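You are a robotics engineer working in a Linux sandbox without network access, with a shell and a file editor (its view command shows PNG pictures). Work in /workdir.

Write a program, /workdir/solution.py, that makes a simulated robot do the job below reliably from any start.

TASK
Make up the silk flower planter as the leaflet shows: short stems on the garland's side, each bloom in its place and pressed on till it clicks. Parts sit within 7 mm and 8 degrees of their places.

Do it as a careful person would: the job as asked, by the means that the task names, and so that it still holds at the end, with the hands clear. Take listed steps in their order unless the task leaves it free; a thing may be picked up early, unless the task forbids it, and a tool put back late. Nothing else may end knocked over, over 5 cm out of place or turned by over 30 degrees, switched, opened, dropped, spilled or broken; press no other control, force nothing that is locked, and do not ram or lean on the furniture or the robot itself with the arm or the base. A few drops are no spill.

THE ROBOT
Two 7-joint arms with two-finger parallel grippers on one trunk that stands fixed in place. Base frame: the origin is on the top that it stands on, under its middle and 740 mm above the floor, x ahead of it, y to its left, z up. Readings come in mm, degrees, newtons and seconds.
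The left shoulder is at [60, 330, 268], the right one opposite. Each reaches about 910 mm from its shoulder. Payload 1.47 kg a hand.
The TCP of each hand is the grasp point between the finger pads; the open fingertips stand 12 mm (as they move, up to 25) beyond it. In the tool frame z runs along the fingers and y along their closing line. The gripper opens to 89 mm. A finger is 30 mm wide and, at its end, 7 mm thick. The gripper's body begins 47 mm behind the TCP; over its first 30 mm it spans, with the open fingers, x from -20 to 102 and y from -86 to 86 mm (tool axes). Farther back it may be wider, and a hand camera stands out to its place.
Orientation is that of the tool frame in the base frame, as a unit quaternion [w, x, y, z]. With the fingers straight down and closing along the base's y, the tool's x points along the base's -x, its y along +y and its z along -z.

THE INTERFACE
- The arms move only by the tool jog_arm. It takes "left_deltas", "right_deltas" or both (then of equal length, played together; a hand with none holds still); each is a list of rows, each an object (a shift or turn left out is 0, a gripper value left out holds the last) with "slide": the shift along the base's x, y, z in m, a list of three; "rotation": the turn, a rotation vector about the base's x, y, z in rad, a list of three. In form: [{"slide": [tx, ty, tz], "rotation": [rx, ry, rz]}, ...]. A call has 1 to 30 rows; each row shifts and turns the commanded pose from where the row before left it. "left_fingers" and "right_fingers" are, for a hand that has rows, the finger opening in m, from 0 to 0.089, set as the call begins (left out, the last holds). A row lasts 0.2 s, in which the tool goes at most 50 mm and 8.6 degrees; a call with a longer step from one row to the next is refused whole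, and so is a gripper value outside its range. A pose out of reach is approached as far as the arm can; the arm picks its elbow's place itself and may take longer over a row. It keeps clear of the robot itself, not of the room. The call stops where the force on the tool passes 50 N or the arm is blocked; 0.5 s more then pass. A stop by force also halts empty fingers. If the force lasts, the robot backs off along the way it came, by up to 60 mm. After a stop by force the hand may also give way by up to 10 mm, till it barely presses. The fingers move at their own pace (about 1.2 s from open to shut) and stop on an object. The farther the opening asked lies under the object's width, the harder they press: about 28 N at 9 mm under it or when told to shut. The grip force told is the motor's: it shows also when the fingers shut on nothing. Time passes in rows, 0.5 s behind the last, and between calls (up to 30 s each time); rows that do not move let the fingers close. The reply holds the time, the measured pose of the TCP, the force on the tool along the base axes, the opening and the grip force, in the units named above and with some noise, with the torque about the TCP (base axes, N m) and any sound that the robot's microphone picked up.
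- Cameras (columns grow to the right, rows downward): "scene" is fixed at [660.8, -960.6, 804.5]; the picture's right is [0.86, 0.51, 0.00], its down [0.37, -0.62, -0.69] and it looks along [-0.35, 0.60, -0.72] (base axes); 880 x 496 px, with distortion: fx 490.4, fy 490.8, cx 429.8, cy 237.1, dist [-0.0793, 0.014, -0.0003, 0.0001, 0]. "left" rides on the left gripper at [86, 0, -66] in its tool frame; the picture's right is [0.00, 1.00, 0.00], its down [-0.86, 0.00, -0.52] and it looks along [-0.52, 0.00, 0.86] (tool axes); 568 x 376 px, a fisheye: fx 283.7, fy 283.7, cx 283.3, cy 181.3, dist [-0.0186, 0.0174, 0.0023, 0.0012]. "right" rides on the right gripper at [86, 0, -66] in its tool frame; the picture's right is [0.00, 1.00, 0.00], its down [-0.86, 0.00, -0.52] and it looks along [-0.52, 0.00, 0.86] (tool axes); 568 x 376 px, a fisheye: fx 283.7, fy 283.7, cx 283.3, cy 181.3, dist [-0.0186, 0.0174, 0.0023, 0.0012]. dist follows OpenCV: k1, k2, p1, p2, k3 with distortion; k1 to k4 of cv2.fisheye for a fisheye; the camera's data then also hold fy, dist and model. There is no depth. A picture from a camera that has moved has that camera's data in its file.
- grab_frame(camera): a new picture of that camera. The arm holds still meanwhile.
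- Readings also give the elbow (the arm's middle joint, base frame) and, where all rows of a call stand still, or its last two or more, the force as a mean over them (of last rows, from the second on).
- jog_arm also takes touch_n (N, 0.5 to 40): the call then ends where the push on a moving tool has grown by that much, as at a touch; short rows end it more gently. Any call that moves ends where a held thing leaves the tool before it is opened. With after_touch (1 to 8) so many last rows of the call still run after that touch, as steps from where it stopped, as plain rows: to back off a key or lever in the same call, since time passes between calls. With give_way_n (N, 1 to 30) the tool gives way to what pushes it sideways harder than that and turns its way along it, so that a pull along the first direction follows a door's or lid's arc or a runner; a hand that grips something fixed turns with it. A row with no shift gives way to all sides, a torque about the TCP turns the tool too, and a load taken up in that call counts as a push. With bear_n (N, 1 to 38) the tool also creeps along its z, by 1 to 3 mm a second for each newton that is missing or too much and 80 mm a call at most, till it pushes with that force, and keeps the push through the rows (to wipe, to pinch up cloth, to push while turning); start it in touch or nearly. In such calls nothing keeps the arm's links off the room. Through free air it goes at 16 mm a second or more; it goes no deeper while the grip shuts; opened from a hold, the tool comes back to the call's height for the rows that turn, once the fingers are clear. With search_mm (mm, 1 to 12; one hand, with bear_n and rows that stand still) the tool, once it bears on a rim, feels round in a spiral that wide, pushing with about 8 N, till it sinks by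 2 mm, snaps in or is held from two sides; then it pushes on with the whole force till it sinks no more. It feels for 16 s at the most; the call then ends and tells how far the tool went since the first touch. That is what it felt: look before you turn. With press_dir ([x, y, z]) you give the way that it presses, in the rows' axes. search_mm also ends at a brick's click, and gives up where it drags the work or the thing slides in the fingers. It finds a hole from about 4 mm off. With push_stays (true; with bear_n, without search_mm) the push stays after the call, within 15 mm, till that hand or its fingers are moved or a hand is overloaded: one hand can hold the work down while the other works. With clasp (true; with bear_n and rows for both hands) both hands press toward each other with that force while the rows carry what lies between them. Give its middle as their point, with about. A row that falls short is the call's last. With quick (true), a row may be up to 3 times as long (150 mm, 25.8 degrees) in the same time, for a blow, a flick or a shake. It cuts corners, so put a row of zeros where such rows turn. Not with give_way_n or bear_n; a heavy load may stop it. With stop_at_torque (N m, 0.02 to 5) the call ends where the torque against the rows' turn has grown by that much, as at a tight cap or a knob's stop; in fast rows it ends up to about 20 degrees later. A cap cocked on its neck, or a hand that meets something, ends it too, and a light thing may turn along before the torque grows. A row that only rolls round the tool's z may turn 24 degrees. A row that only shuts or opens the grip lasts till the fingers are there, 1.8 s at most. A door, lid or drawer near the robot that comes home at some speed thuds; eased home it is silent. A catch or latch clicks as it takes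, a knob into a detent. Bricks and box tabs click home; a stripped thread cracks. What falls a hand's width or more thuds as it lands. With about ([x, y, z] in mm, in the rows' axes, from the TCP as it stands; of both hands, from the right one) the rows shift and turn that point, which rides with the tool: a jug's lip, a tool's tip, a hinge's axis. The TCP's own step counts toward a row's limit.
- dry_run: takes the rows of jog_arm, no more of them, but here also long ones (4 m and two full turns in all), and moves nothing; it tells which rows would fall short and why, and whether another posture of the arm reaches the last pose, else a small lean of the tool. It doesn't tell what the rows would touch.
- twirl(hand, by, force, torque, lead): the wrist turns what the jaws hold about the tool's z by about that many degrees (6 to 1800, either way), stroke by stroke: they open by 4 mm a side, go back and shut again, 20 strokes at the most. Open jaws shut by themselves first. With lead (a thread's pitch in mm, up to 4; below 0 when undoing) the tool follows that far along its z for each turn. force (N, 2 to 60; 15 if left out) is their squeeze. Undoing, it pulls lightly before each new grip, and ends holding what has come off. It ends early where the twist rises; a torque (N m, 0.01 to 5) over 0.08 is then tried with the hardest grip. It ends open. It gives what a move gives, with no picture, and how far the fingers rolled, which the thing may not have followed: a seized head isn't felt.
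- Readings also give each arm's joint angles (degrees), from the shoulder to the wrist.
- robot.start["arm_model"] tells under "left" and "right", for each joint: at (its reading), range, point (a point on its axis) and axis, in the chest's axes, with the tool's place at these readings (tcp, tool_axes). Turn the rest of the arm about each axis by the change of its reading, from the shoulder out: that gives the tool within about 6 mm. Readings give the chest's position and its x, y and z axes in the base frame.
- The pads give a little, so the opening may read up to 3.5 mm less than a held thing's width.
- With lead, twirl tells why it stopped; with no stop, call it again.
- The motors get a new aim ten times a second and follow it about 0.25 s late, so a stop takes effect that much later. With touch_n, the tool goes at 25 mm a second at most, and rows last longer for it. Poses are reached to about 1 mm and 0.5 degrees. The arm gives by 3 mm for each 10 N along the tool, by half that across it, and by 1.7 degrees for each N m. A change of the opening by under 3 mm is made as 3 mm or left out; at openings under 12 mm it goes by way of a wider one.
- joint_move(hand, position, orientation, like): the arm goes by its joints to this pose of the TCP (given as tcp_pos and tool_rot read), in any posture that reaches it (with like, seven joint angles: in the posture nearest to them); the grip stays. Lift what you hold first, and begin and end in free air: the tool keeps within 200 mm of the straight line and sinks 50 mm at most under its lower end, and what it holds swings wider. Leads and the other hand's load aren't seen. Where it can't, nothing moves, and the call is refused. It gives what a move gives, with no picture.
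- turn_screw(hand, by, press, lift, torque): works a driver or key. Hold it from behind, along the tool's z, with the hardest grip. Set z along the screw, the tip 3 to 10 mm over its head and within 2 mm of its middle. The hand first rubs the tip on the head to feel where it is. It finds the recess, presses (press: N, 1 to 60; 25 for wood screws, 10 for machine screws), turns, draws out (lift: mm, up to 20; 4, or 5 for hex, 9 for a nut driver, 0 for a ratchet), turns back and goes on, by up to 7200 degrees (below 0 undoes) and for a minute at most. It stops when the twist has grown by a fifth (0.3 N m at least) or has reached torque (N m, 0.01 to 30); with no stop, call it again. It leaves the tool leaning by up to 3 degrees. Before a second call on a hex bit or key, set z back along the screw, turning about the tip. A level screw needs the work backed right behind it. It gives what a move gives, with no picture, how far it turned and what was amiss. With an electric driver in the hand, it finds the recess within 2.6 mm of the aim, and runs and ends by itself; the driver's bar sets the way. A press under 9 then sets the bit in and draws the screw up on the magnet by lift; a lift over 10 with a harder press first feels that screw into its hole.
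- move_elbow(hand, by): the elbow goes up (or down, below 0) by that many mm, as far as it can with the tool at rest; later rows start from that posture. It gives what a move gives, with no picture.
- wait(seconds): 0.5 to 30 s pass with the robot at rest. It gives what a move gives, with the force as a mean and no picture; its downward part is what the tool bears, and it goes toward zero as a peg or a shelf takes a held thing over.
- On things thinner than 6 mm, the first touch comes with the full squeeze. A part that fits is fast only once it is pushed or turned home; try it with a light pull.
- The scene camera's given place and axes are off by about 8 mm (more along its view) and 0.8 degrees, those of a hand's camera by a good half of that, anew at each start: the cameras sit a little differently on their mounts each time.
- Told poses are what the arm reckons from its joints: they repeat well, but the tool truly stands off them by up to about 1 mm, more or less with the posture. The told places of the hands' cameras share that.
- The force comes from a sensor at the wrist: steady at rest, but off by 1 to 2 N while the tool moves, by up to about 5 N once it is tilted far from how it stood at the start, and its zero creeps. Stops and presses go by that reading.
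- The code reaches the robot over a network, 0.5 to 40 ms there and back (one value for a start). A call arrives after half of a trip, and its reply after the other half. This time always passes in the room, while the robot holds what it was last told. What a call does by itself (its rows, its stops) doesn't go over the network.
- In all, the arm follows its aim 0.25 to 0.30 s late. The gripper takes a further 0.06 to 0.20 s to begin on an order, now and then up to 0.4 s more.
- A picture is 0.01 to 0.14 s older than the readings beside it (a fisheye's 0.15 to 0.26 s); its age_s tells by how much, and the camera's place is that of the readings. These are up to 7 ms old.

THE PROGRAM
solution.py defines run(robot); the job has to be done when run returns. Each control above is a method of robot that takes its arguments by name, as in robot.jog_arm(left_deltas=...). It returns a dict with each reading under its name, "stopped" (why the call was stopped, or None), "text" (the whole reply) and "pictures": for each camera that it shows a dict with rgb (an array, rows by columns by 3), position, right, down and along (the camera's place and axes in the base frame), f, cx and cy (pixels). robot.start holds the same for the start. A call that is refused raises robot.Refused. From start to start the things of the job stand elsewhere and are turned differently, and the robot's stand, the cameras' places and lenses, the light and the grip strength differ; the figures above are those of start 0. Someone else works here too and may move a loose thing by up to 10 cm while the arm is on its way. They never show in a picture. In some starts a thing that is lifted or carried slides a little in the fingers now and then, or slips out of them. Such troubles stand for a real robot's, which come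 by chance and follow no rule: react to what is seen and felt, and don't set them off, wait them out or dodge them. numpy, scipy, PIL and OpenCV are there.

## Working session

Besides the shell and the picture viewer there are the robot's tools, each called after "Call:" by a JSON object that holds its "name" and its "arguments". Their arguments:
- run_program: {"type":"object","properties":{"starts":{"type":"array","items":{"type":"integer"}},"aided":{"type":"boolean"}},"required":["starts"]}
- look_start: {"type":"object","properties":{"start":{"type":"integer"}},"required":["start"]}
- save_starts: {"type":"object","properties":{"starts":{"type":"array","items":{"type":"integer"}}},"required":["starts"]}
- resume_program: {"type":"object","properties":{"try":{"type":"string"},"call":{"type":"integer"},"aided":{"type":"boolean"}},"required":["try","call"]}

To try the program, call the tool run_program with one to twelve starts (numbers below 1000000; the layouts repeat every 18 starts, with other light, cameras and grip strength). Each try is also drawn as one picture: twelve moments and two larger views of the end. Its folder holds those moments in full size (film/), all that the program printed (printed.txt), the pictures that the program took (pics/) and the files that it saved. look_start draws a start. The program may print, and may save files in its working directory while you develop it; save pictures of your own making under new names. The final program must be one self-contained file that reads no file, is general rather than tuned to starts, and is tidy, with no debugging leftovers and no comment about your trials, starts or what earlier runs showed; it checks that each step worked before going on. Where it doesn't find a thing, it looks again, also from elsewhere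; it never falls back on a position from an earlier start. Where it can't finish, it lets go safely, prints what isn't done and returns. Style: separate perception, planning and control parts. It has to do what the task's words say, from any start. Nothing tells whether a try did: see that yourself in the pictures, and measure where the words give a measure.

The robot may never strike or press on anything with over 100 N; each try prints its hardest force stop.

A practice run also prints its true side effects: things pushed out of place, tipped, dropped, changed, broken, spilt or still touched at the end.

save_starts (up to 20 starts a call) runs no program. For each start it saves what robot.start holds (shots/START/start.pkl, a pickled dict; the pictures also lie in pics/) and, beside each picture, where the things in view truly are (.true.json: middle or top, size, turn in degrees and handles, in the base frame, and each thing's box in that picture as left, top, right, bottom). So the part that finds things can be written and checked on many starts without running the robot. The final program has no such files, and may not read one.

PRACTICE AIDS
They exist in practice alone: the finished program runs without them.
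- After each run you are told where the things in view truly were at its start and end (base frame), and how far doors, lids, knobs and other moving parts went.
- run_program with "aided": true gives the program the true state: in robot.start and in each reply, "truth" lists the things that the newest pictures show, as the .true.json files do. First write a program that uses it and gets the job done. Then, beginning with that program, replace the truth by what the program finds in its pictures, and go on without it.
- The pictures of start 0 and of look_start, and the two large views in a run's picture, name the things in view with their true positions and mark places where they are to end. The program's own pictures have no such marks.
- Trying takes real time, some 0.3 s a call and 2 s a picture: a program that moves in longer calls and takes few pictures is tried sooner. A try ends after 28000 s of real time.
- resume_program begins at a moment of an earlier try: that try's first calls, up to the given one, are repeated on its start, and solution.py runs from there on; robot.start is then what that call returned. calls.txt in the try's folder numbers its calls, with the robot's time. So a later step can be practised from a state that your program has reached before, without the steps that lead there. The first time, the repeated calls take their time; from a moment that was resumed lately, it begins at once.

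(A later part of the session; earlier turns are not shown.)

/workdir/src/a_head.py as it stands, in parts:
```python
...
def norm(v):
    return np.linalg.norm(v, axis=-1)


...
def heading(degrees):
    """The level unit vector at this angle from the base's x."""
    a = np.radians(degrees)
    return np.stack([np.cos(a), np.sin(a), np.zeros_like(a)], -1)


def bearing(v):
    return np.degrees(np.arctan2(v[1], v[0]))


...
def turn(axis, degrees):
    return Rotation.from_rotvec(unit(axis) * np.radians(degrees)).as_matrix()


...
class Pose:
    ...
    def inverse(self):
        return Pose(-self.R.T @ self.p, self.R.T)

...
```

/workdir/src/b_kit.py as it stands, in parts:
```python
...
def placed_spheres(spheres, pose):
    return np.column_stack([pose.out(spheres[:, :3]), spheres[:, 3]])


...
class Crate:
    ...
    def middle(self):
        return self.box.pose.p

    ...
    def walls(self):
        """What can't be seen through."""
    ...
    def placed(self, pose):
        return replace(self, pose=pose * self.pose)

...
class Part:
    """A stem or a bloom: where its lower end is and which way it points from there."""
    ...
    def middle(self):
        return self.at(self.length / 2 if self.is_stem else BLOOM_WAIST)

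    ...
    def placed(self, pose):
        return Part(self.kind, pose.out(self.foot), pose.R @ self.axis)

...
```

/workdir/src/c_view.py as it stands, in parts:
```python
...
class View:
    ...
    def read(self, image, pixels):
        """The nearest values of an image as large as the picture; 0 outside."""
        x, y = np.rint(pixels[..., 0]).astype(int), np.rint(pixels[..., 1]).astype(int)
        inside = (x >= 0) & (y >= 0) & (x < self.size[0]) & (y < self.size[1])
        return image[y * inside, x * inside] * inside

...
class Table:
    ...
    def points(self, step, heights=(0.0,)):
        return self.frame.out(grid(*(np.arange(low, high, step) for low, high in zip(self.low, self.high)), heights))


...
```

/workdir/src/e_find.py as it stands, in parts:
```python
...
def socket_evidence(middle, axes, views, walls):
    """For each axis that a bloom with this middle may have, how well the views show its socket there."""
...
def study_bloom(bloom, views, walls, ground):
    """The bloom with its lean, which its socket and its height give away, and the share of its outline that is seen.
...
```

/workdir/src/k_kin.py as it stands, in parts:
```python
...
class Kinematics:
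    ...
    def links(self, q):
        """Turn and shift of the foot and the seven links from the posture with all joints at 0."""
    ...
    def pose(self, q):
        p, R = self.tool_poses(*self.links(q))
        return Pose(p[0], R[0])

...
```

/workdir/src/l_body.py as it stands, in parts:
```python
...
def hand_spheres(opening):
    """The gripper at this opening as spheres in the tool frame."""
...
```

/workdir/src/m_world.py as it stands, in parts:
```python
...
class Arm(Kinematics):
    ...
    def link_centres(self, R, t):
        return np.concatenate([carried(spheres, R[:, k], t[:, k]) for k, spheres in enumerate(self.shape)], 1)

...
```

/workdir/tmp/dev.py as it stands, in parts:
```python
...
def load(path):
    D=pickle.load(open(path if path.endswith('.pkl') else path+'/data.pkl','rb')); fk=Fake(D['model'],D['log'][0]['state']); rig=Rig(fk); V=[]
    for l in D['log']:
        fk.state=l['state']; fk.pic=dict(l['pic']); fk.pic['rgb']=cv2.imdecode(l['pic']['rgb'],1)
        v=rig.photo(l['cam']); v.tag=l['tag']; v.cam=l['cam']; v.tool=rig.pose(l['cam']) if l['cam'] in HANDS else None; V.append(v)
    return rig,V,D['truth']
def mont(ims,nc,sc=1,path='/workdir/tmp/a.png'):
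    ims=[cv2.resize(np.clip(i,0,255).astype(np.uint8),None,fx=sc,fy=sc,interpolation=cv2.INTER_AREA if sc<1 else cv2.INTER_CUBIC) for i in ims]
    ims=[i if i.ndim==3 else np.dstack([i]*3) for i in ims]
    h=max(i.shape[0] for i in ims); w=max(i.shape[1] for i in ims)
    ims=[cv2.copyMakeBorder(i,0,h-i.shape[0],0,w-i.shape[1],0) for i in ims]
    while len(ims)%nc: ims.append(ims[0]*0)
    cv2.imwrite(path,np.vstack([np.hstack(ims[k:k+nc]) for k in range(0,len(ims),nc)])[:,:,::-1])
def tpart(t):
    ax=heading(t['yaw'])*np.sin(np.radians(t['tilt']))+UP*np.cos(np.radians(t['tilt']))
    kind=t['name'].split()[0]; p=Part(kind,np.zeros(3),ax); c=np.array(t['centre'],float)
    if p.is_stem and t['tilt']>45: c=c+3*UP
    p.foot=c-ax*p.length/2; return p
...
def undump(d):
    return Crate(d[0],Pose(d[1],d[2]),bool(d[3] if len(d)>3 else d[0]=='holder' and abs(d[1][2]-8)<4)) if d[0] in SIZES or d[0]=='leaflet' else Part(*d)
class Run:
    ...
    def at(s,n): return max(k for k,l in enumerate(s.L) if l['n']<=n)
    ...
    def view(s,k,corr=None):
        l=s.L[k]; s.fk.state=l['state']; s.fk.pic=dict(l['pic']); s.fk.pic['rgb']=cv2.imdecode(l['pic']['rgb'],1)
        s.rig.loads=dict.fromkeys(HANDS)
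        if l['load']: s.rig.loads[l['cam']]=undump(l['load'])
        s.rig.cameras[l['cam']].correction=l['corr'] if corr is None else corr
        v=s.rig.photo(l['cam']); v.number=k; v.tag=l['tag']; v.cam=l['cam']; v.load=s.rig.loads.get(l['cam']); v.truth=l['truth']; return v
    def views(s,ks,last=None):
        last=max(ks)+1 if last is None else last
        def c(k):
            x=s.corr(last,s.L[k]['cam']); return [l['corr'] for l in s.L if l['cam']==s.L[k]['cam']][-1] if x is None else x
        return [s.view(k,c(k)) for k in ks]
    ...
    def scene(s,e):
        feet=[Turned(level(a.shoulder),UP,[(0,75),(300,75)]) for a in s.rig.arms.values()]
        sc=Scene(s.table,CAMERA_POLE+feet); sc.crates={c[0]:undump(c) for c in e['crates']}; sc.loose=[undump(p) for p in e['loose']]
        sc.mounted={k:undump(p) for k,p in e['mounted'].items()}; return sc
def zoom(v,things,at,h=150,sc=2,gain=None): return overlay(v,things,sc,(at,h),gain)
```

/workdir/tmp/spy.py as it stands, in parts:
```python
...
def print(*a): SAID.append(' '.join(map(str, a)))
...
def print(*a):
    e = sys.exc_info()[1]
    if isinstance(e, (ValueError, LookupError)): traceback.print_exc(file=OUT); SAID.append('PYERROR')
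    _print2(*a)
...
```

```bash
cd /workdir; cat > tmp/devs2.py <<'E'
exec(open('/workdir/tmp/dev.py').read())
rows=pickle.load(open('/workdir/tmp/moves.pkl','rb'))
q=np.array([r['q'] for r in rows]); off=np.array([r['off'] for r in rows]); ok=np.array([r['ok'] for r in rows])
for lo,hi in ((-80,-60),(-60,-52),(-52,-49),(-49,-47),(-47,-45),(-45,-42),(-42,-38),(-38,-30)):
    m=(q[:,1]>=lo)&(q[:,1]<hi); print(lo,hi,m.sum(),'off',(off[m]>40).sum(),'refused',(~ok[m]).sum())
for r in rows:
    if r['q'][1]<-46.5 or not r['ok']:
        arm=Arm(r['hand'],r['model'][r['hand']],r['chest']); R,t=arm.links(r['q']); el=R[0,3]@arm.points[3]+t[0,3]; wr=R[0,5]@arm.points[5]+t[0,5]
        print(r['run'],r['n'],r['hand'][0],r['q'].round().astype(int),'from',r['q0'].round().astype(int),'ok' if r['ok'] else 'REF','OFF' if r['off']>40 else '','el',el.round().astype(int),'tcp',arm.pose(r['q']).p.round().astype(int))
E
python3 tmp/devs2.py | cut -c1-190 | head -120
```

```text
-80 -60 139 off 0 refused 0
-60 -52 416 off 0 refused 1
-52 -49 149 off 2 refused 1
-49 -47 189 off 4 refused 4
-47 -45 121 off 0 refused 0
-45 -42 229 off 0 refused 0
-42 -38 439 off 0 refused 0
-38 -30 787 off 0 refused 4
032_start48 97 l [ 34 -48   0  89   0  41  56] from [  7 -40  -3 126  15  52  56] ok  el [-92 431 503] tcp [241 210 921]
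032_start48 299 l [-15 -52  20 158  13  61 136] from [-13 -43  13 152  14  68 112] ok  el [-131  261  486] tcp [342 308 231]
032_start48 316 l [-13 -58   6 169  28  52 105] from [-19 -33   5 151  25  70  72] ok  el [-153  274  468] tcp [345 316 212]
032_start48 384 l [-11 -64   9 141  -2 111 127] from [ 16 -40   6 125  -6  99 109] ok  el [-174  277  444] tcp [179 341 341]
032_start48 409 l [  5 -63  14 163  11  67 129] from [  9 -39   6 148   7  83  72] ok  el [-178  339  446] tcp [291 252 231]
032_start48 412 l [-11 -57   6 165  31  76  90] from [  4 -64  15 163  12  67 128] ok  el [-151  284  473] tcp [272 250 204]
032_start48 413 l [-21 -50  -1 169  44  80  61] from [-11 -56   6 165  31  76  90] ok  el [-119  260  495] tcp [281 244 202]
032_start48 425 l [-23 -58   0 171  41  72  65] from [-11 -20  -1 144  22  89  40] ok  el [-141  243  469] tcp [298 281 200]
032_start48 428 l [-22 -54  -4 135  36  97  84] from [-22 -58  -1 171  40  72  66] ok  el [-131  258  484] tcp [298 282 421]
032_start48 447 l [ 48 -56  -1 137   3  94 -42] from [ 54 -31   3 145   4  95   3] ok  el [-82 489 475] tcp [192 168 365]
032_start48 468 l [  68  -53    2  139   14   99 -110] from [  34  -38  -11  128    8   93 -111] ok  el [-18 517 486] tcp [ 69 130 341]
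032_start48 703 l [ -7 -61  -1 163  15  59 118] from [-23 -26   1 146  30  84  56] ok  el [-167  301  458] tcp [339 323 260]
032_start48 706 l [-28 -61   0 165  32  72  88] from [ -6 -60  -2 163  14  58 118] ok  el [-142  223  458] tcp [304 334 232]
032_start48 724 l [ 10 -51   1 122  18  61  89] from [-25 -58   2 165  35  70  89] ok  el [-131  364  494] tcp [379 208 572]
032_start48 783 l [  53  -57    1  147  -24   94 -103] from [ 27 -46  -1 138  -8  95  -4] ok  el [-71 504 471] tcp [252 243 323]
032_start48 786 l [  56  -52    0  114  -12   68 -102] from [  53  -57    1  147  -24   94 -102] ok  el [-51 496 488] tcp [259 103 625]
032_start48 787 l [  60  -48    0   81    0   43 -102] from [  56  -52    0  113  -12   69 -102] ok  el [-32 488 503] tcp [141 193 967]
032_start49 100 r [ 42 -49   0  96   0  50  69] from [  7 -44  -2 133  17  53  68] ok  el [ -77 -455  501] tcp [ 260 -148  831]
032_start49 113 r [ 12 -53  -2 130   9  67  50] from [ 40 -49   0  96   2  50  68] ok  el [-136 -375  487] tcp [ 371 -243  487]
032_start49 114 r [-15 -57  -4 163  15  83  32] from [ 12 -52  -2 130   9  67  50] ok  el [-149 -276  473] tcp [ 241 -319  204]
032_start49 117 r [ 20 -48   0 170  -2  78  22] from [-15 -57  -4 163  15  83  33] ok  el [-109 -393  505] tcp [ 188 -289  128]
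032_start49 157 r [ 52 -53  13 167  15  72  26] from [ 66 -44   6 164  -1  72 -83] ok  el [ -73 -483  486] tcp [ 123 -146  157]
032_start49 158 r [ 38 -61  21 171  32  72 135] from [ 52 -53  13 167  16  72  26] ok  el [-135 -460  452] tcp [ 126 -131  157]
032_start49 162 r [ 54 -47   2 168  21  68  -1] from [ 37 -62  22 171  33  73 134] ok  el [ -45 -475  506] tcp [ 116 -128  149]
032_start49 233 r [ 23 -49  -1 158 -11  84 -85] from [ 32 -26   0 138 -17  90 -56] ok  el [-111 -405  500] tcp [ 245 -300  209]
032_start49 234 r [ 20 -54  -1 172  -9  73 -94] from [ 24 -49  -1 158 -11  84 -84] ok  el [-135 -402  481] tcp [ 226 -305  138]
032_start49 237 r [ 11 -57  -1 162   0  83   8] from [ 20 -55  -1 172  -9  72 -94] ok  el [-152 -371  473] tcp [ 230 -300  200]
032_start49 238 r [  2 -59  -2 153   8  94 110] from [ 10 -56  -1 162   0  83   8] ok  el [-163 -339  465] tcp [ 225 -292  268]
032_start49 239 r [  2 -57  -1 173   9  72 107] from [  2 -59  -2 153   8  94 110] ok  el [-158 -339  471] tcp [ 225 -292  138]
032_start49 243 r [ 20 -54 -20 164   2  79   3] from [  2 -57  -2 173   8  72 107] ok  el [-131 -418  479] tcp [ 227 -275  181]
032_start49 244 r [  37  -51  -39  156   -4   87 -101] from [ 18 -54 -20 164   3  79   2] ok  el [ -82 -479  483] tcp [ 231 -284  203]
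032_start49 300 r [ -5 -52   9 160   2  60 143] from [ -7 -43   7 119   1  92 140] ok  el [-137 -306  490] tcp [ 336 -323  231]
032_start49 335 r [ 67 -51  -3 128  -3  68 -53] from [ 56 -45   0  84   2  56  28] ok  el [ -14 -512  492] tcp [216 -44 487]
032_start49 336 r [  78  -58   -6  173   -9   79 -133] from [ 66 -52  -3 129  -3  67 -53] ok  el [  20 -547  468] tcp [ 118 -202  135]
032_start49 339 r [ 63 -58  -3 173   0  81 -43] from [  78  -58   -7  173   -9   79 -133] ok  el [ -37 -528  468] tcp [ 116 -218  134]
032_start49 340 r [ 48 -58   1 173   8  84  46] from [ 62 -58  -2 173   0  81 -44] ok  el [ -87 -495  467] tcp [ 110 -224  135]
032_start49 344 r [ 53 -59   5 152  -9  93  67] from [ 47 -58   2 173   9  84  45] ok  el [ -78 -508  463] tcp [ 190 -206  280]
032_start49 345 r [ 68 -53  34 137  -5 109 142] from [ 50 -60   7 152  -8  92  65] ok  el [ -46 -512  478] tcp [  53 -173  335]
032_start49 353 r [ 67 -58  32 167   2  82  85] from [ 70 -49  49 162   9  81 153] ok  el [ -52 -528  460] tcp [ 109 -181  171]
032_start49 354 r [ 50 -49  11 161   2  77  32] from [ 66 -59  33 167   3  82  84] ok  el [ -68 -466  500] tcp [ 169 -168  186]
032_start49 358 r [ 37 -48  -6 156  -6  70 -54] from [ 33 -38 -10 155   1  73 -20] ok  el [ -82 -443  504] tcp [ 282 -211  221]
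032_start49 359 r [ 39 -54  -4 160 -12  65 -79] from [ 36 -48  -6 156  -6  70 -55] ok  el [ -99 -464  481] tcp [ 289 -204  231]
032_start49 574 r [-40 -47   3 160  44  59  82] from [-33 -18  -2 142  40  56  71] ok  el [ -73 -213  507] tcp [ 365 -420  246]
032_start49 618 r [-15 -56  -3 157  22  79 110] from [-32 -45  -4 158  36  71  67] ok  el [-148 -277  474] tcp [ 293 -310  261]
032_start49 621 r [ -9 -59  -2 159  18  67 119] from [-16 -56  -2 157  23  79 110] ok  el [-160 -298  466] tcp [ 323 -313  266]
032_start49 667 r [ 65 -58   1 167 -38  73 -70] from [ 56 -45   6 156 -29  81 -61] ok  el [ -33 -531  467] tcp [ 266 -195  222]
032_start49 670 r [ 61 -56   0 157 -30  84 -80] from [ 64 -58   2 168 -37  73 -70] ok  el [ -43 -516  476] tcp [ 261 -218  261]
032_start49 690 r [  58  -59  -25  138  -35   95 -148] from [ 61 -54   2 161 -28  80 -76] ok  el [ -42 -533  460] tcp [ 329 -326  340]
032_start49 693 r [ 30 -48 -17 135 -17  95 -76] from [  57  -58  -25  138  -35   95 -148] ok  el [ -93 -437  500] tcp [ 300 -349  337]
032_start50 22 r [  5 -47  -5 139   5  78 -45] from [ 37 -38   5 134  -6  73  42] ok  el [-119 -349  505] tcp [ 341 -309  341]
032_start50 39 r [-39 -59  -7 142   7  96 -87] from [ -3 -34  -7 122   3  88 -51] ok  el [-119 -194  463] tcp [ 211 -439  341]
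032_start50 205 r [ 105  -58    7  165   -5   78 -122] from [ 68 -35   5 147 -18  82 -82] ok  el [ 109 -545  468] tcp [  30 -147  191]
032_start50 206 r [ 105  -54    8  173   -5   66 -120] from [ 105  -58    7  165   -6   78 -122] ok  el [ 106 -531  482] tcp [  30 -147  131]
032_start50 209 r [ 90 -56  14 174  13  69  -4] from [ 105  -54    8  173   -5   66 -120] ok  el [  47 -546  473] tcp [  20 -158  129]
032_start50 210 r [ 75 -59  21 174  31  72 112] from [ 89 -56  15 173  13  69  -4] ok  el [ -17 -543  461] tcp [   4 -150  131]
032_start50 267 r [  -9  -47  -13  169  -22   66 -105] from [  7 -36  -8 147 -19  85 -81] ok  el [-120 -313  505] tcp [ 233 -440  132]
032_start50 270 r [-26 -49  -4 171  -2  64  10] from [  -8  -47  -14  169  -22   66 -104] ok  el [-109 -253  501] tcp [ 232 -421  131]
032_start50 271 r [-43 -50   6 172  19  62 125] from [-26 -49  -4 171  -2  64  10] ok  el [ -76 -197  497] tcp [ 249 -419  132]
032_start50 311 r [ 54 -61  38 173  22  61 131] from [ 38 -32  28 146   6  73  79] ok  el [-103 -502  448] tcp [ 122 -129  130]
032_start50 326 r [ 93 -51  12 141 -25 108 127] from [ 95 -43  15 172 -22  74 146] ok  el [  60 -526  492] tcp [ 125 -170  353]
032_start50 372 l [ 51  45   0  44  18 102  90] from [ 75  42   2  61  18  56 -43] REF  el [213 141 439] tcp [ 387 -198  283]
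032_start51 31 l [-33 -60 -10 142   4  96 -82] from [ -3 -42  -7 131   2  85 -50] ok  el [-137  215  459] tcp [211 439 341]
032_start51 34 l [ 15 -51  -4 140   1  84 -31] from [-31 -61 -11 142   4  96 -81] ok  el [-128  384  492] tcp [307 278 343]
032_start51 100 l [ 67 -48   0  68   0  71  62] from [ 37 -45  -3 102  10  68  60] ok  el [-10 498 503] tcp [102 229 923]
032_start51 207 l [-38 -47  10 146  19  73 -38] from [-49 -41  18 171  39  40 -45] ok  el [-75 211 505] tcp [342 416 299]
032_start51 295 l [-16 -53  14 138   8  83 135] from [  6 -30   2 149   1  73  60] ok  el [-132  260  484] tcp [326 313 361]
032_start51 296 l [-14 -57  18 160  13  64 136] from [-18 -54  15 138   9  83 134] ok  el [-147  263  471] tcp [326 313 231]
032_start51 311 l [-25 -51  -7 169  38  62  70] from [-24 -16  -1 140  23  88  41] ok  el [-119  254  493] tcp [328 344 201]
032_start51 335 l [ -9 -52  31 143  10  84 143] from [  5 -43  10 150   9  84  70] ok  el [-138  272  482] tcp [288 232 286]
032_start51 338 l [-26 -47  13 157  30  88  87] from [ -9 -53  31 144  10  84 143] ok  el [-97 242 505] tcp [261 272 214]
032_start51 401 l [-52 -58  -1 142  13  98 -96] from [ -13  -37    1  126   11   94 -101] ok  el [-76 155 467] tcp [211 439 341]
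032_start51 604 l [  5 -52  -1 158   4  81 -27] from [-26 -39  -1 156  33  83  66] ok  el [-136  348  491] tcp [255 298 215]
032_start51 605 l [  36  -64   -1  160  -25   80 -119] from [  5 -51  -1 158   4  81 -26] ok  el [-133  473  444] tcp [282 288 261]
032_start51 608 l [  4 -64  -1 163   1  78 -12] from [  37  -64   -2  160  -25   80 -119] ok  el [-179  349  444] tcp [260 312 227]
032_start51 609 l [-28 -64   0 165  27  76  96] from [  4 -64  -1 162   1  78 -12] ok  el [-151  216  444] tcp [287 339 237]
032_start51 641 l [  3 -58   3 130  20  73  99] from [-27 -62   5 164  30  74  99] ok  el [-160  339  468] tcp [335 222 494]
032_start51 642 l [ 33 -53   2  97  10  71  99] from [  2 -58   4 130  21  73  98] ok  el [-111  440  485] tcp [223 162 756]
032_start51 643 l [ 63 -49   0  63   0  70  99] from [ 33 -53   2  96  10  72  98] ok  el [-25 495 501] tcp [ 87 278 954]
032_start51 697 l [ 27 -48   0 139  -6  97   1] from [ -2 -40  -1 132  10  97  97] ok  el [-103  411  504] tcp [254 263 323]
032_start51 698 l [ 55 -56   2 145 -23  97 -96] from [ 26 -48   0 139  -6  97   0] ok  el [-64 503 476] tcp [239 240 324]
032_start51 701 l [ 66 -52   1 105 -11  63 -96] from [ 55 -56   2 145 -22  97 -96] ok  el [-21 510 490] tcp [202  81 717]
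032_start51 702 l [ 77 -48   0  65   0  28 -96] from [ 66 -52   1 106 -11  63 -96] ok  el [ 19 507 504] tcp [  55  354 1079]
032_start52 104 l [-23 -62 -15 142   0  96 -76] from [ 21 -40 -10 129   5  92 -98] ok  el [-161  250  451] tcp [211 439 341]
032_start52 107 l [ 18 -52  -5 140   0  84 -29] from [-22 -62 -15 142   0  96 -75] ok  el [-128  395  489] tcp [306 274 347]
032_start52 154 l [ 34 -50   0  72   0  88  54] from [  4 -42  -1 118  15  76  55] ok  el [-97 436 498] tcp [168 257 827]
032_start52 167 r [ 68 -49   0  67   0  87  53] from [60 -5  7 68 -1 80 53] ok OFF el [  -8 -503  500] tcp [  99 -232  859]
032_start52 256 l [ 14 -48 -11 139   0  78 -39] from [ 65 -42   0 137  -5  72  21] ok  el [-116  385  502] tcp [341 309 341]
032_start52 406 l [-14 -53  17 159  11  61 135] from [-15 -30  13 142   7  80  61] ok  el [-134  265  484] tcp [338 325 231]
032_start52 422 l [-13 -58   1 169  23  52 104] from [-17 -33  -1 151  21  71  70] ok  el [-154  281  469] tcp [341 333 212]
032_start52 447 l [ 11 -63   6 164   3  67 133] from [  9 -47   8 147   5  83  85] ok  el [-175  370  446] tcp [290 265 231]
032_start52 450 l [-10 -55   2 160  21  82  99] from [ 11 -63   6 164   4  67 133] ok  el [-146  292  480] tcp [261 279 223]
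032_start52 471 l [-40 -47  -4 137  45 108  69] from [-41 -40   0 167  46  81  44] ok  el [-78 218 507] tcp [296 314 407]
032_start52 555 l [108 -64 -11 142 -61 147 -53] from [ 76 -44  -6 131 -42 131 -40] ok  el [143 556 444] tcp [274 343 431]
032_start52 662 l [ -5 -54  -1 154  11  74   7] from [  16  -41    0  145  -13   79 -135] ok  el [-144  313  484] tcp [309 309 265]
032_start52 663 l [-20 -63   0 163  29  69 109] from [ -5 -54  -1 154  11  74   7] ok  el [-165  250  446] tcp [319 318 263]
032_start52 683 l [  2 -56  -1 129  14  63 104] from [-22 -66  -3 169  29  67 104] ok  el [-155  340  474] tcp [372 280 530]
032_start52 684 l [ 27 -47   0  90   0  59 104] from [  4 -56  -2 129  13  63 105] ok  el [-98 410 507] tcp [289 214 832]
032_start52 741 l [  32  -52   -4  140  -17   90 -144] from [ 18 -44  -5 135  -5  93 -24] ok  el [-106  437  490] tcp [294 287 340]
032_start52 744 l [  46  -50    0  102    0   43 -144] from [  32  -52   -4  140  -17   90 -144] ok  el [-71 468 497] tcp [258 122 820]
032_start53 98 l [ 29 -48   0  89   0  41  60] from [  2 -43  -2 128  16  52  59] ok  el [-100  419  503] tcp [250 225 921]
032_start53 258 l [  43  -62  -41  170  -24   72 -158] from [ 41 -36 -27 144  -5  87 -84] ok  el [-90 519 442] tcp [239 273 136]
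032_start53 261 l [ 32 -63 -11 174 -13  81 -70] from [  43  -62  -41  170  -24   72 -158] ok  el [-137  464  447] tcp [195 298 139]
032_start53 318 l [-23 -58  27 159  21  65 129] from [  2 -31   1 143   3  80  69] ok  el [-137  220  462] tcp [332 310 232]
032_start53 321 l [-26 -50  10 162  36  70  91] from [-23 -58  27 159  21  65 129] ok  el [-107  238  497] tcp [323 301 211]
032_start53 334 l [-28 -48  -2 167  42  63  67] from [-22 -14  -1 139  23  87  41] ok  el [-103  245  502] tcp [336 341 201]
032_start53 360 l [ 33 -49  -5 154  -9  82 -33] from [ 13 -40   4 149   6  83  74] ok  el [-95 437 499] tcp [259 254 234]
032_start53 361 l [  54  -59  -13  159  -24   81 -139] from [ 33 -49  -4 154  -9  82 -33] ok  el [-62 518 464] tcp [262 243 231]
032_start53 364 l [ 30 -55 -10 162  -3  83 -83] from [  54  -59  -13  159  -24   81 -139] ok  el [-118  443  479] tcp [219 260 198]
032_start53 365 l [  6 -51  -6 164  19  85 -28] from [ 30 -55 -10 162  -3  83 -83] ok  el [-134  356  492] tcp [208 242 190]
032_start53 579 l [-56 -63   1 172  49  82  66] from [-28 -26  -2 142  26  91  52] ok  el [-72 135 450] tcp [300 367 226]
032_start53 582 l [-40 -62   0 168  38  79  74] from [-56 -63   1 172  50  82  65] ok  el [-121  180  450] tcp [292 339 225]
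032_start53 600 l [-12 -57   2 137  28  66  77] from [-37 -62   3 169  41  76  77] ok  el [-153  284  471] tcp [375 291 460]Traceback (most recent call last):
  File "/workdir/tmp/devs2.py", line 9, in <module>
    print(r['run'],r['n'],r['hand'][0],r['q'].round().astype(int),'from',r['q0'].round().astype(int),'ok' if r['ok'] else 'REF','OFF' if r['off']>40 else '','el',el.round().astype(int),'tcp',arm.pose(r['q']).p.round().astype(int))
    ~~~~~^^^^^^^^^^^^^^^^^^^^^^^^^^^^^^^^^^^^^^^^^^^^^^^^^^^^^^^^^^^^^^^^^^^^^^^^^^^^^^^^^^^^^^^^^^^^^^^^^^^^^^^^^^^^^^^^^^^^^^^^^^^^^^^^^^^^^^^^^^^^^^^^^^^^^^^^^^^^^^^^^^^^^^^^^^^^^^^^^^^^^^^^^^^^^^^^^^^^^^^^^^^^^^^^^^^^^^^^^^^^^
BrokenPipeError: [Errno 32] Broken pipe
```

```bash
cd /workdir; cat > tmp/devs3.py <<'E'
exec(open('/workdir/tmp/dev.py').read())
rows=pickle.load(open('/workdir/tmp/moves.pkl','rb')); out=[]; A={}
for r in rows:
    k=(r['run'],r['hand'])
    if k not in A: A[k]=Arm(r['hand'],r['model'][r['hand']],r['chest'])
    arm=A[k]; P=arm.pose(r['q'])
    if P.p[2]<600: continue
    L=np.column_stack([arm.link_centres(*arm.links(r['q']))[0],arm.link_radii]); S=np.vstack([L,placed_spheres(hand_spheres(r['w']),P)]); S=S[S[:,2]>600]
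    d=norm(S[:,:2]-[-12,0])-S[:,3]; j=d.argmin()
    out.append((d[j],S[j,:3].round().astype(int),'OFF' if r['off']>40 else '' if r['ok'] else 'REF',r['hand'][0],r['q'].round().astype(int),P.p.round().astype(int),P.R[:,2].round(1)))
out.sort(key=lambda o:o[0]); print(len(out))
for n,o in enumerate(out):
    if n<28 or o[2]: print(n,round(o[0]),*o[1:])
E
python3 tmp/devs3.py
```

```text
467
0 113 [112 -50 772]  r [  66  -25    1   72   -4   73 -131] [217  10 787] [ 0.4  0.8 -0.5]
1 115 [ 66  85 921]  l [ 84 -40  15  76 -44  74  98] [ 84 119 883] [ 0.6 -0.8 -0.1]
2 118 [  40 -128  663]  r [  73  -47   -3  103    7   86 -119] [133 -66 616] [ 0.1  0.6 -0.8]
3 118 [ 82 101 729]  l [ 66 -52   1 105 -11  63 -96] [202  81 717] [ 0.5 -0.7 -0.4]
4 125 [101  91 690]  l [ 63 -48   1 103 -11  75 -97] [220  84 663] [ 0.5 -0.6 -0.6]
5 129 [  71 -124  945]  r [ 67 -39   0  77   0  64 -49] [160 -88 870] [ 0.4  0.9 -0.2]
6 129 [ 41 118 790]  l [ 81 -43   0  72   0  94   0] [ 89 143 784] [ 0.1 -0.8 -0.5]
7 129 [110  86 827] OFF l [ 57 -48   0 103   0  45 -79] [226  69 796] [ 0.5 -0.8 -0.2]
8 129 [ 98  82 876]  l [  68  -47    0   99    0   43 -144] [170  52 830] [ 0.4 -0.9 -0.1]
9 130 [  72 -124  932]  r [ 64 -42   0  84   0  54 -61] [178 -91 881] [ 0.4  0.9 -0.1]
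10 131 [126 -52 775]  r [ 58 -38   5  99   2  52  90] [215  18 740] [ 0.4  0.8 -0.4]
11 131 [ 101 -100  866]  r [ 63 -46   0  91   0  67 -48] [185 -85 779] [ 0.4  0.8 -0.4]
12 131 [153 -61 795]  r [64 -7  4 68 -3 79 53] [258 128 653] [ 0.3  0.6 -0.8]
13 132 [ 64 132 675]  l [  60  -51   -1  104    5   88 -105] [169 109 619] [ 0.2 -0.6 -0.8]
14 133 [159 -43 799]  r [69 -2  0 62 -1 62 52] [263 184 730] [ 0.3  0.8 -0.5]
15 133 [157 -54 792]  r [66 -5  2 68 -2 80 53] [255 134 644] [ 0.3  0.6 -0.8]
16 134 [140  22 721]  l [  70  -18   -3   71   -7   87 -122] [252 -21 698] [ 0.4 -0.6 -0.8]
17 134 [133 -51 920]  r [ 60 -32   0  80   0  55 -57] [234 -30 855] [ 0.5  0.8 -0.2]
18 135 [120  56 789]  l [ 71 -17 -14  58  17 104 -11] [196  24 724] [-0.  -0.6 -0.8]
19 136 [  40 -148  880]  r [ 72 -43   0  75   0  86 -57] [ 127 -126  797] [ 0.3  0.8 -0.5]
20 137 [ 74 131 854]  l [ 59 -38   0  74   0  77 -95] [192 111 831] [ 0.5 -0.8 -0.4]
21 137 [163 -47 789]  r [ 67  -4   0  67  -5  87 -56] [266 117 616] [ 0.3  0.4 -0.9]
22 138 [160 -58 703]  r [ 67 -17   0  96  14  48  78] [234 173 611] [ 0.1  0.8 -0.6]
23 138 [162 -53 802]  r [67 -3  0 63 -1 76 53] [264 148 675] [ 0.3  0.6 -0.7]
24 138 [ -40 -182  641]  r [-66 -40 -17  69   6  93 -74] [  29 -548  789] [ 0.4 -0.8 -0.5]
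25 139 [103 110 788]  l [  57  -49    0  101    0   46 -113] [219  84 811] [ 0.5 -0.8 -0.1]
26 139 [ 80 105 755]  l [  73  -49    0   86    0   89 -133] [116 142 741] [ 0.2 -0.8 -0.6]
27 139 [ 78 131 855]  l [ 58 -38   0  74   0  77 -94] [196 114 831] [ 0.5 -0.8 -0.4]
47 151 [ 99 102 930] OFF l [  68  -50    0   92    0   42 -139] [140 129 907] [ 0.4 -0.9  0.1]
85 161 [ 101 -116  906] OFF r [ 68 -49   0  83   0  61  52] [ 135 -146  877] [ 0.4  0.9 -0.1]
115 172 [132 127 778] REF l [ 46 -49   0  98   0  63 -99] [253 132 760] [ 0.6 -0.7 -0.4]
168 192 [ 80 191 914] OFF l [ 45 -50   0  83   0  63 -70] [194 197 874] [ 0.7 -0.7 -0.1]
239 213 [  66 -198  886] OFF r [ 68 -49   0  67   0  87  53] [  99 -232  859] [ 0.4  0.9 -0.3]
272 222 [-109 -250  641] REF r [-32 -35 -20  46   9 168 -61] [  -9 -332  643] [ 0.2  0.2 -1. ]
273 222 [-109 -250  641] REF r [-32 -35 -20  46   9 168 -61] [  -9 -332  643] [ 0.2  0.2 -1. ]
274 222 [-109 -250  641] REF r [-32 -35 -20  46   9 168 -61] [  -9 -332  643] [ 0.2  0.2 -1. ]
275 222 [-109 -250  641] REF r [-32 -35 -20  46   9 168 -61] [  -9 -332  643] [ 0.2  0.2 -1. ]
298 230 [157 180 855] REF l [ 43 -48   0 100   0  37  85] [269 139 854] [ 0.7 -0.7  0. ]
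302 231 [ 136 -198  837] OFF r [ 44 -48   0  90   0  59  55] [ 232 -162  839] [ 0.7  0.7 -0.2]
318 237 [168 183 756] REF l [  31  -48    0   94    0   65 -130] [287 192 782] [ 0.8 -0.5 -0.4]
367 258 [ 161 -214  794] REF r [ 35 -49   0  94   0  65  44] [ 274 -178  781] [ 0.8  0.5 -0.4]
374 261 [ 180 -202  805] REF r [ 34 -48   0  97   0  54  50] [ 295 -170  804] [ 0.8  0.5 -0.2]
```

```bash
cd /workdir; sed -n 1,175p src/b_kit.py | grep -n "BLOOM" ; grep -n "class Part" -A95 src/b_kit.py
```

```text
13:BLOOMS = ("red", "white", "yellow", "purple")
14:BLOOM_HEIGHT = 40.0
15:BLOOM_WIDTH = 44.0
16:BLOOM_WAIST = 27.0
18:BLOOM_RESTS = {UPRIGHT: BLOOM_WAIST, ON_ITS_SIDE: 20.5, UPSIDE_DOWN: 13.0}  # the waist's height, by lean
207:class Part:
208-    """A stem or a bloom: where its lower end is and which way it points from there."""
209-    kind: str
210-    foot: np.ndarray
211-    axis: np.ndarray
212-
213-    @property
214-    def is_stem(self):
215-        return self.kind in STEM_LENGTH
216-
217-    @property
218-    def length(self):
219-        return STEM_LENGTH.get(self.kind, BLOOM_HEIGHT)
220-
221-    @property
222-    def tip(self):
223-        return self.at(self.length)
224-
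225-    @property
226-    def middle(self):
227-        return self.at(self.length / 2 if self.is_stem else BLOOM_WAIST)
228-
229-    @property
230-    def lean(self):
231-        return angle_between(self.axis, UP)
232-
233-    @property
234-    def overturned(self):
235-        return not self.is_stem and self.lean > 110
236-
237-    def at(self, along):
238-        return self.foot + np.multiply.outer(along, self.axis)
239-
240-    def _turned(self, outline):
241-        return Turned(self.foot, self.axis, outline)
242-
243-    def leaves(self):
244-        return Foliage(self.foot, self.axis, [(self.length - 70, 3), (self.length - 42, 22), (self.length - 39, 22)])
245-
246-    def solids(self):
247-        if not self.is_stem:
248-            return [self._turned(SOCKET + PETALS)]
249-        end = self.length
250-        return [self._turned([(0, 4), (STEM_FOOT, 4), (STEM_FOOT + 1, 3), (end - 15, 3), (end - 12, 5), (end - PIN, 5),
251-                              (end - PIN + 0.1, 2), (end, 2)]), self.leaves()]
252-
253-    def pieces(self):
254-        """Convex pieces to look for, each with its colours and how exactly it is known."""
255-        if not self.is_stem:
256-            return [(self._turned(PETALS), COLOURS[self.kind], 1.2), (self._turned(SOCKET), GREEN | OLIVE, 0.4)]
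257-        end = self.length
258-        outlines = [[(0, 1.5), (2, 3), (5, 4), (STEM_FOOT, 4)], [(STEM_FOOT, 3), (end - 68, 3)],
259-                    [(end - 45, 3), (end - 14, 3)], [(end - 14, 3), (end - 11, 5), (end - PIN, 5)],
260-                    [(end - PIN, 2), (end - 2, 2), (end, 0.8)]]
261-        return [(self._turned(outline), GREEN, 0.25) for outline in outlines]
262-
263-    def probes(self):
264-        """Points that show its colour from all sides."""
265-        if self.is_stem:
266-            return self.at(np.linspace(8, self.length - 12, 14))
267-        return self.middle + 7 * grid(*[(-1, 1)] * 3).reshape(-1, 3)
268-
269-    def spheres(self):
270-        if self.is_stem:
271-            return np.vstack([beads((*self.at(4.0), 4), (*self.at(self.length - 4), 4), spacing=2),
272-                              [(*self.at(self.length - 48), 20)]])
273-        return np.array([(*self.at(5.5), 5.5), (*self.at(BLOOM_WAIST), 22)])
274-
275-    def placed(self, pose):
276-        return Part(self.kind, pose.out(self.foot), pose.R @ self.axis)
277-
278-    def frames(self):
279-        """Frames at its foot, with z along it, all round. The first has a level x."""
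280-        first = Pose(self.foot, axes_from(self.axis, np.cross(UP, self.axis) + [0, 1e-6, 0]))
281-        return [first * upright((0, 0, 0), roll) for roll in np.arange(0, 360, 7.5)]
282-
283-    def motion_to(self, other):
284-        return Pose(other.foot, turn_between(self.axis, other.axis)) * Pose(-self.foot)
285-
286-
```

```bash
cd /workdir; cat > tmp/v1.py <<'E'
exec(open('/workdir/tmp/dev.py').read())
R=Run('039_start106'); ims=[]
for n in (458,463,497,502,505,510):
    k=R.at(n+1); v=R.view(k); ld=v.load.placed(v.tool)
    tr=min((tpart(t) for t in v.truth if t['name'].endswith('bloom')),key=lambda p:norm(p.middle-ld.middle)); tr.kind=ld.kind
    loc=tr.placed(v.tool.inverse())
    print(k,R.L[k]['n'],v.tag,'believed',v.load.axis,v.load.middle,'true',loc.axis,loc.middle,[ (t['yaw'],t['tilt']) for t in v.truth if t['name'].endswith('bloom') and norm(t['centre']-ld.middle)<20])
    ims.append(zoom(v,[ld],ld.middle,h=270,sc=3))
mont(ims,3)
E
python3 tmp/v1.py
```

```text
97 459 press_bloom believed [-0.5  -0.01 -0.87] [-4.8  -0.05 12.31] true [-0.52 -0.02 -0.85] [-4.4   0.69 13.3 ] [(70.0, 9)]
98 463 bring believed [-0.52 -0.01 -0.86] [-5.52 -0.26 12.74] true [-0.51 -0.02 -0.86] [-4.18 -0.01 13.06] [(59.0, 1)]
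103 498 press_bloom believed [-0.21 -0.01 -0.98] [-4.12 -0.27 12.96] true [-0.22  0.63 -0.75] [-5.03  4.18 14.7 ] [(-52.0, 37)]
104 502 bring believed [-0.2  -0.04 -0.98] [-3.39 -0.52 13.23] true [-0.04  0.17 -0.98] [-4.29  0.22 13.41] [(-73.0, 15)]
105 505 put_loads_aside believed [ 0.2  -0.01 -0.98] [-3.08 -0.76 12.96] true [-0.04  0.18 -0.98] [-3.64  0.4  13.06] [(-73.0, 16)]
106 510 bring believed [ 0.18  0.01 -0.98] [-3.57 -0.87 13.3 ] true [ 0.3   0.18 -0.94] [-0.86  1.36 13.84] [(-140.0, 12)]
```

View /workdir/tmp/a.png

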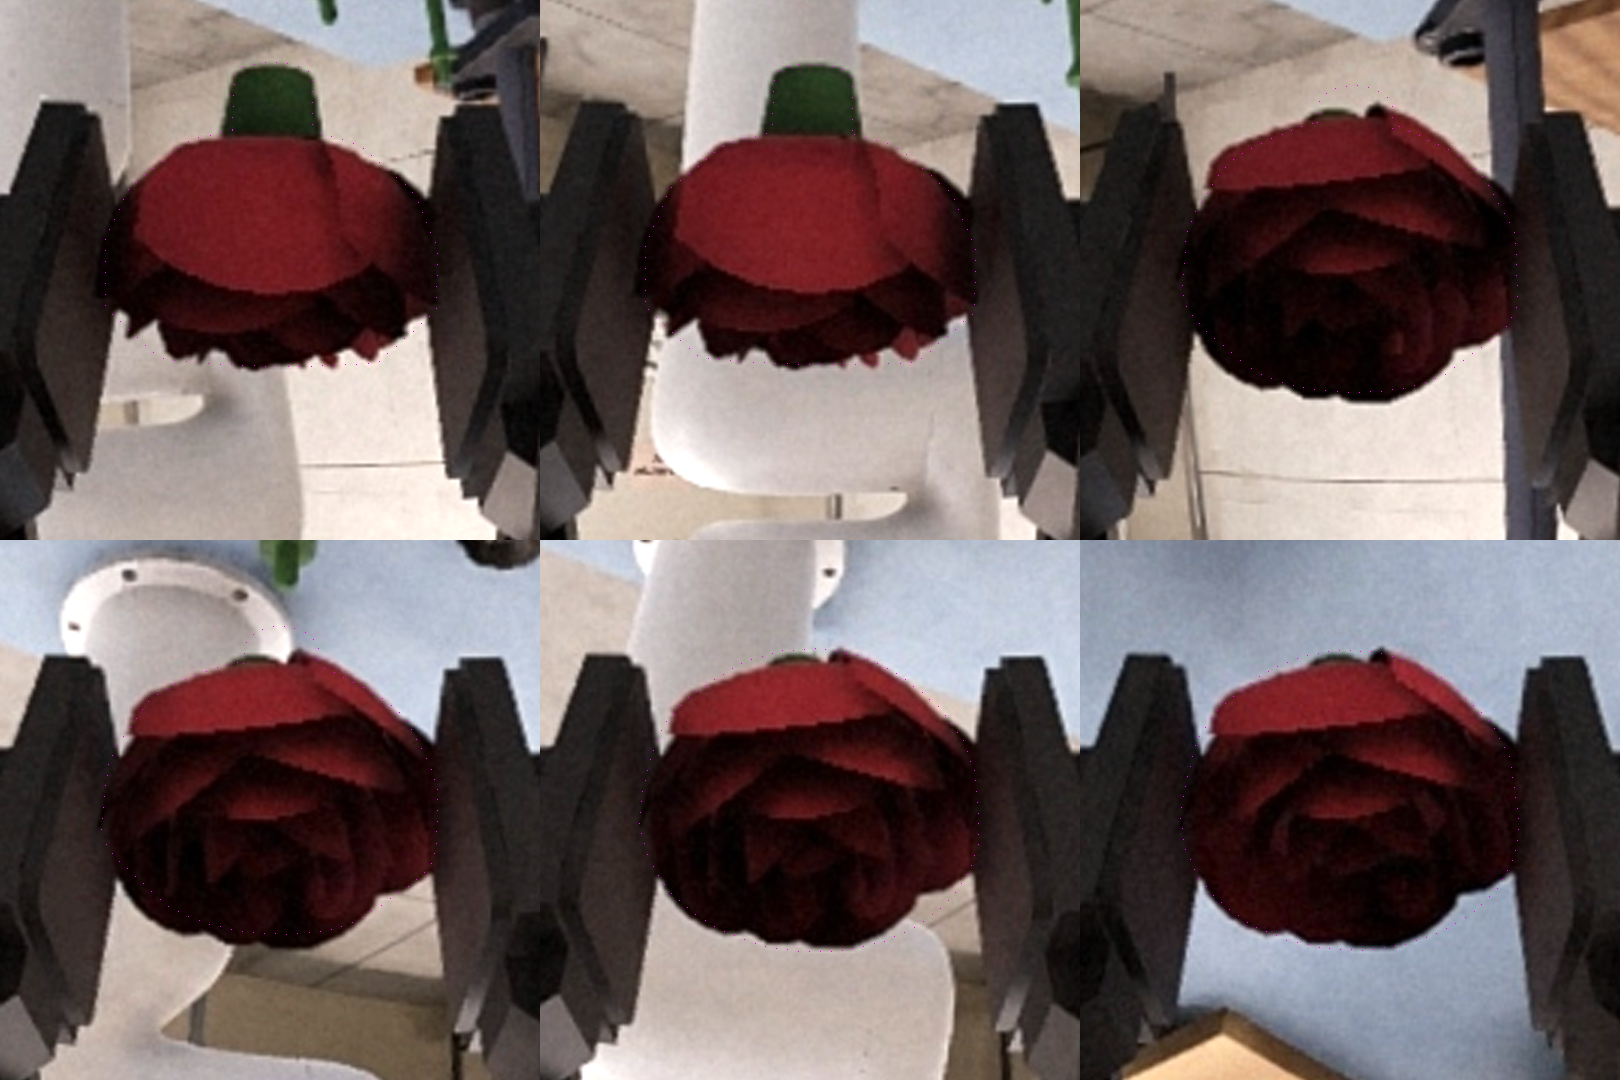

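```bash
cd /workdir; cat > tmp/v2.py <<'E'
exec(open('/workdir/tmp/dev.py').read())
ims=[]
for nm in ('039_start106','037_start88','033_start70','032_start52'):
  R=Run(nm)
  for e in R.E:
    if e['what']=='restudy' and e['thing'][0]=='red' and norm(undump(e['thing']).middle[:2]-[79,81])<15:
        sc=R.scene(e); t=undump(e['thing']); V=R.views(e['views'][:2]); walls=sc.walls()
        b,share=study_bloom(t,V,walls,0.0); print(nm,e['n'],b.lean,b.middle,share)
        for lean,yaw in ((0,0),(15,-78),(15,102),(15,12),(15,192)):
            ax=turn(heading(yaw+90),lean)@UP; p=Part('red',b.middle-27*ax,ax)
            f,s=fit(p,V,walls,(5,5,5,8,8,8),reaches=(5,3,2)); print('   ',lean,yaw,'->',round(f.lean,1),round(bearing(f.axis)),f.middle,round(s,2),socket_evidence(f.middle,f.axis[None],V,walls).round(2))
        ims+=[zoom(v,[b],b.middle,h=200,sc=4) for v in V]
        break
mont(ims,4)
E
python3 tmp/v2.py; sed -n 1,30p src/b_kit.py
```

```text
039_start106 483 0.0 [80.12 79.96 27.29] 0.7575757575757576
    0 0 -> 4.0 -67 [81.48 79.08 29.03] 0.71 [-0.09]
    15 -78 -> 14.1 -78 [81.05 79.33 28.43] 0.74 [-0.18]
    15 102 -> 4.0 114 [81.63 79.16 29.56] 0.75 [0.]
    15 12 -> 11.3 -23 [81.53 79.14 28.71] 0.72 [0.]
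    15 192 -> 8.6 -151 [81.39 79.19 29.27] 0.73 [-0.09]
037_start88 366 0.0 [80.11 78.83 27.27] 0.7142857142857143
    0 0 -> 3.6 -72 [79.83 79.15 26.92] 0.68 [-0.09]
    15 -78 -> 13.5 -67 [79.84 79.01 26.61] 0.67 [-0.18]
    15 102 -> 7.3 100 [80.37 78.8  27.69] 0.68 [0.]
    15 12 -> 12.4 -16 [80.09 78.98 26.79] 0.68 [0.]
    15 192 -> 7.4 -150 [79.97 78.92 27.34] 0.68 [-0.35]
033_start70 359 0.0 [80.22 78.93 27.05] 0.6404494382022472
    0 0 -> 3.4 -61 [80.36 78.99 27.2 ] 0.61 [-0.09]
    15 -78 -> 13.2 -75 [79.91 78.96 26.67] 0.6 [-0.18]
    15 102 -> 7.5 99 [80.65 78.9  27.61] 0.57 [0.]
    15 12 -> 11.2 -11 [80.21 78.87 26.88] 0.61 [0.]
    15 192 -> 7.5 -160 [80.43 78.77 27.57] 0.58 [-0.09]
032_start52 480 0.0 [79.33 79.26 27.09] 0.5268817204301075
    0 0 -> 4.0 -76 [79.55 79.03 27.37] 0.49 [-0.09]
    15 -78 -> 14.0 -71 [79.33 79.13 26.91] 0.48 [-0.18]
    15 102 -> 8.3 121 [79.77 79.18 27.88] 0.49 [0.]
    15 12 -> 12.1 -17 [79.52 79.25 27.58] 0.49 [0.]
    15 192 -> 8.6 -157 [79.57 78.92 27.46] 0.56 [-0.18]
# The kit. Boxes are length, width and height; their frame stands under their middle, x along them.
SIZES = {"planter": (270.0, 76.0, 52.0), "holder": (250.0, 56.0, 62.0), "block": (170.0, 104.0, 36.0),
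         "board": (190.0, 125.0, 10.0)}
PLANTER_WALL = 8.0
PLANTER_FLOOR = 8.0
HOLES = np.array([(x, -16.0 * (-1) ** i, SIZES["holder"][2]) for i, x in enumerate(np.linspace(-105, 105, 6))])
HOLE_DEPTH = 45.0
LEAFLET = np.array([420.0, 297.0])
LEAFLET_LEAN = 27.0
STEM_LENGTH = {"long": 179.0, "short": 124.0}
STEM_FOOT = 48.0
PIN = 9.0
BLOOMS = ("red", "white", "yellow", "purple")
BLOOM_HEIGHT = 40.0
BLOOM_WIDTH = 44.0
BLOOM_WAIST = 27.0
UPRIGHT, ON_ITS_SIDE, UPSIDE_DOWN = 0, 52, 180
BLOOM_RESTS = {UPRIGHT: BLOOM_WAIST, ON_ITS_SIDE: 20.5, UPSIDE_DOWN: 13.0}  # the waist's height, by lean
SOCKET = [(0, 5.5), (9, 5.5)]
PETALS = [(9.5, 7), (12, 13), (18, 19), (25, 21.5), (33, 21), (39, 14)]

# What the leaflet shows, step by step: the part for each hole. The holder's -y is the garland's side.
STEPS = [{None: "holder"}, {1: "long", 3: "long", 5: "long"}, {0: "short", 2: "short", 4: "short"},
         {1: "red", 3: "white", 5: "red"}, {0: "yellow", 2: "purple", 4: "yellow"}]

# Colour classes, one bit each. A pixel with none shows nothing that can be told.
TABLE, WHITE, WOOD, OLIVE, GREEN, RED, YELLOW, PURPLE = (1 << bit for bit in range(8))
PALE, BACKGROUND = WHITE | WOOD, TABLE | WHITE | WOOD
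COLOURS = {"planter": PALE, "holder": OLIVE | GREEN, "block": PALE, "board": PALE, "leaflet": 255 ^ TABLE,
           "long": GREEN, "short": GREEN, "red": RED, "white": WHITE, "yellow": YELLOW, "purple": PURPLE}
```

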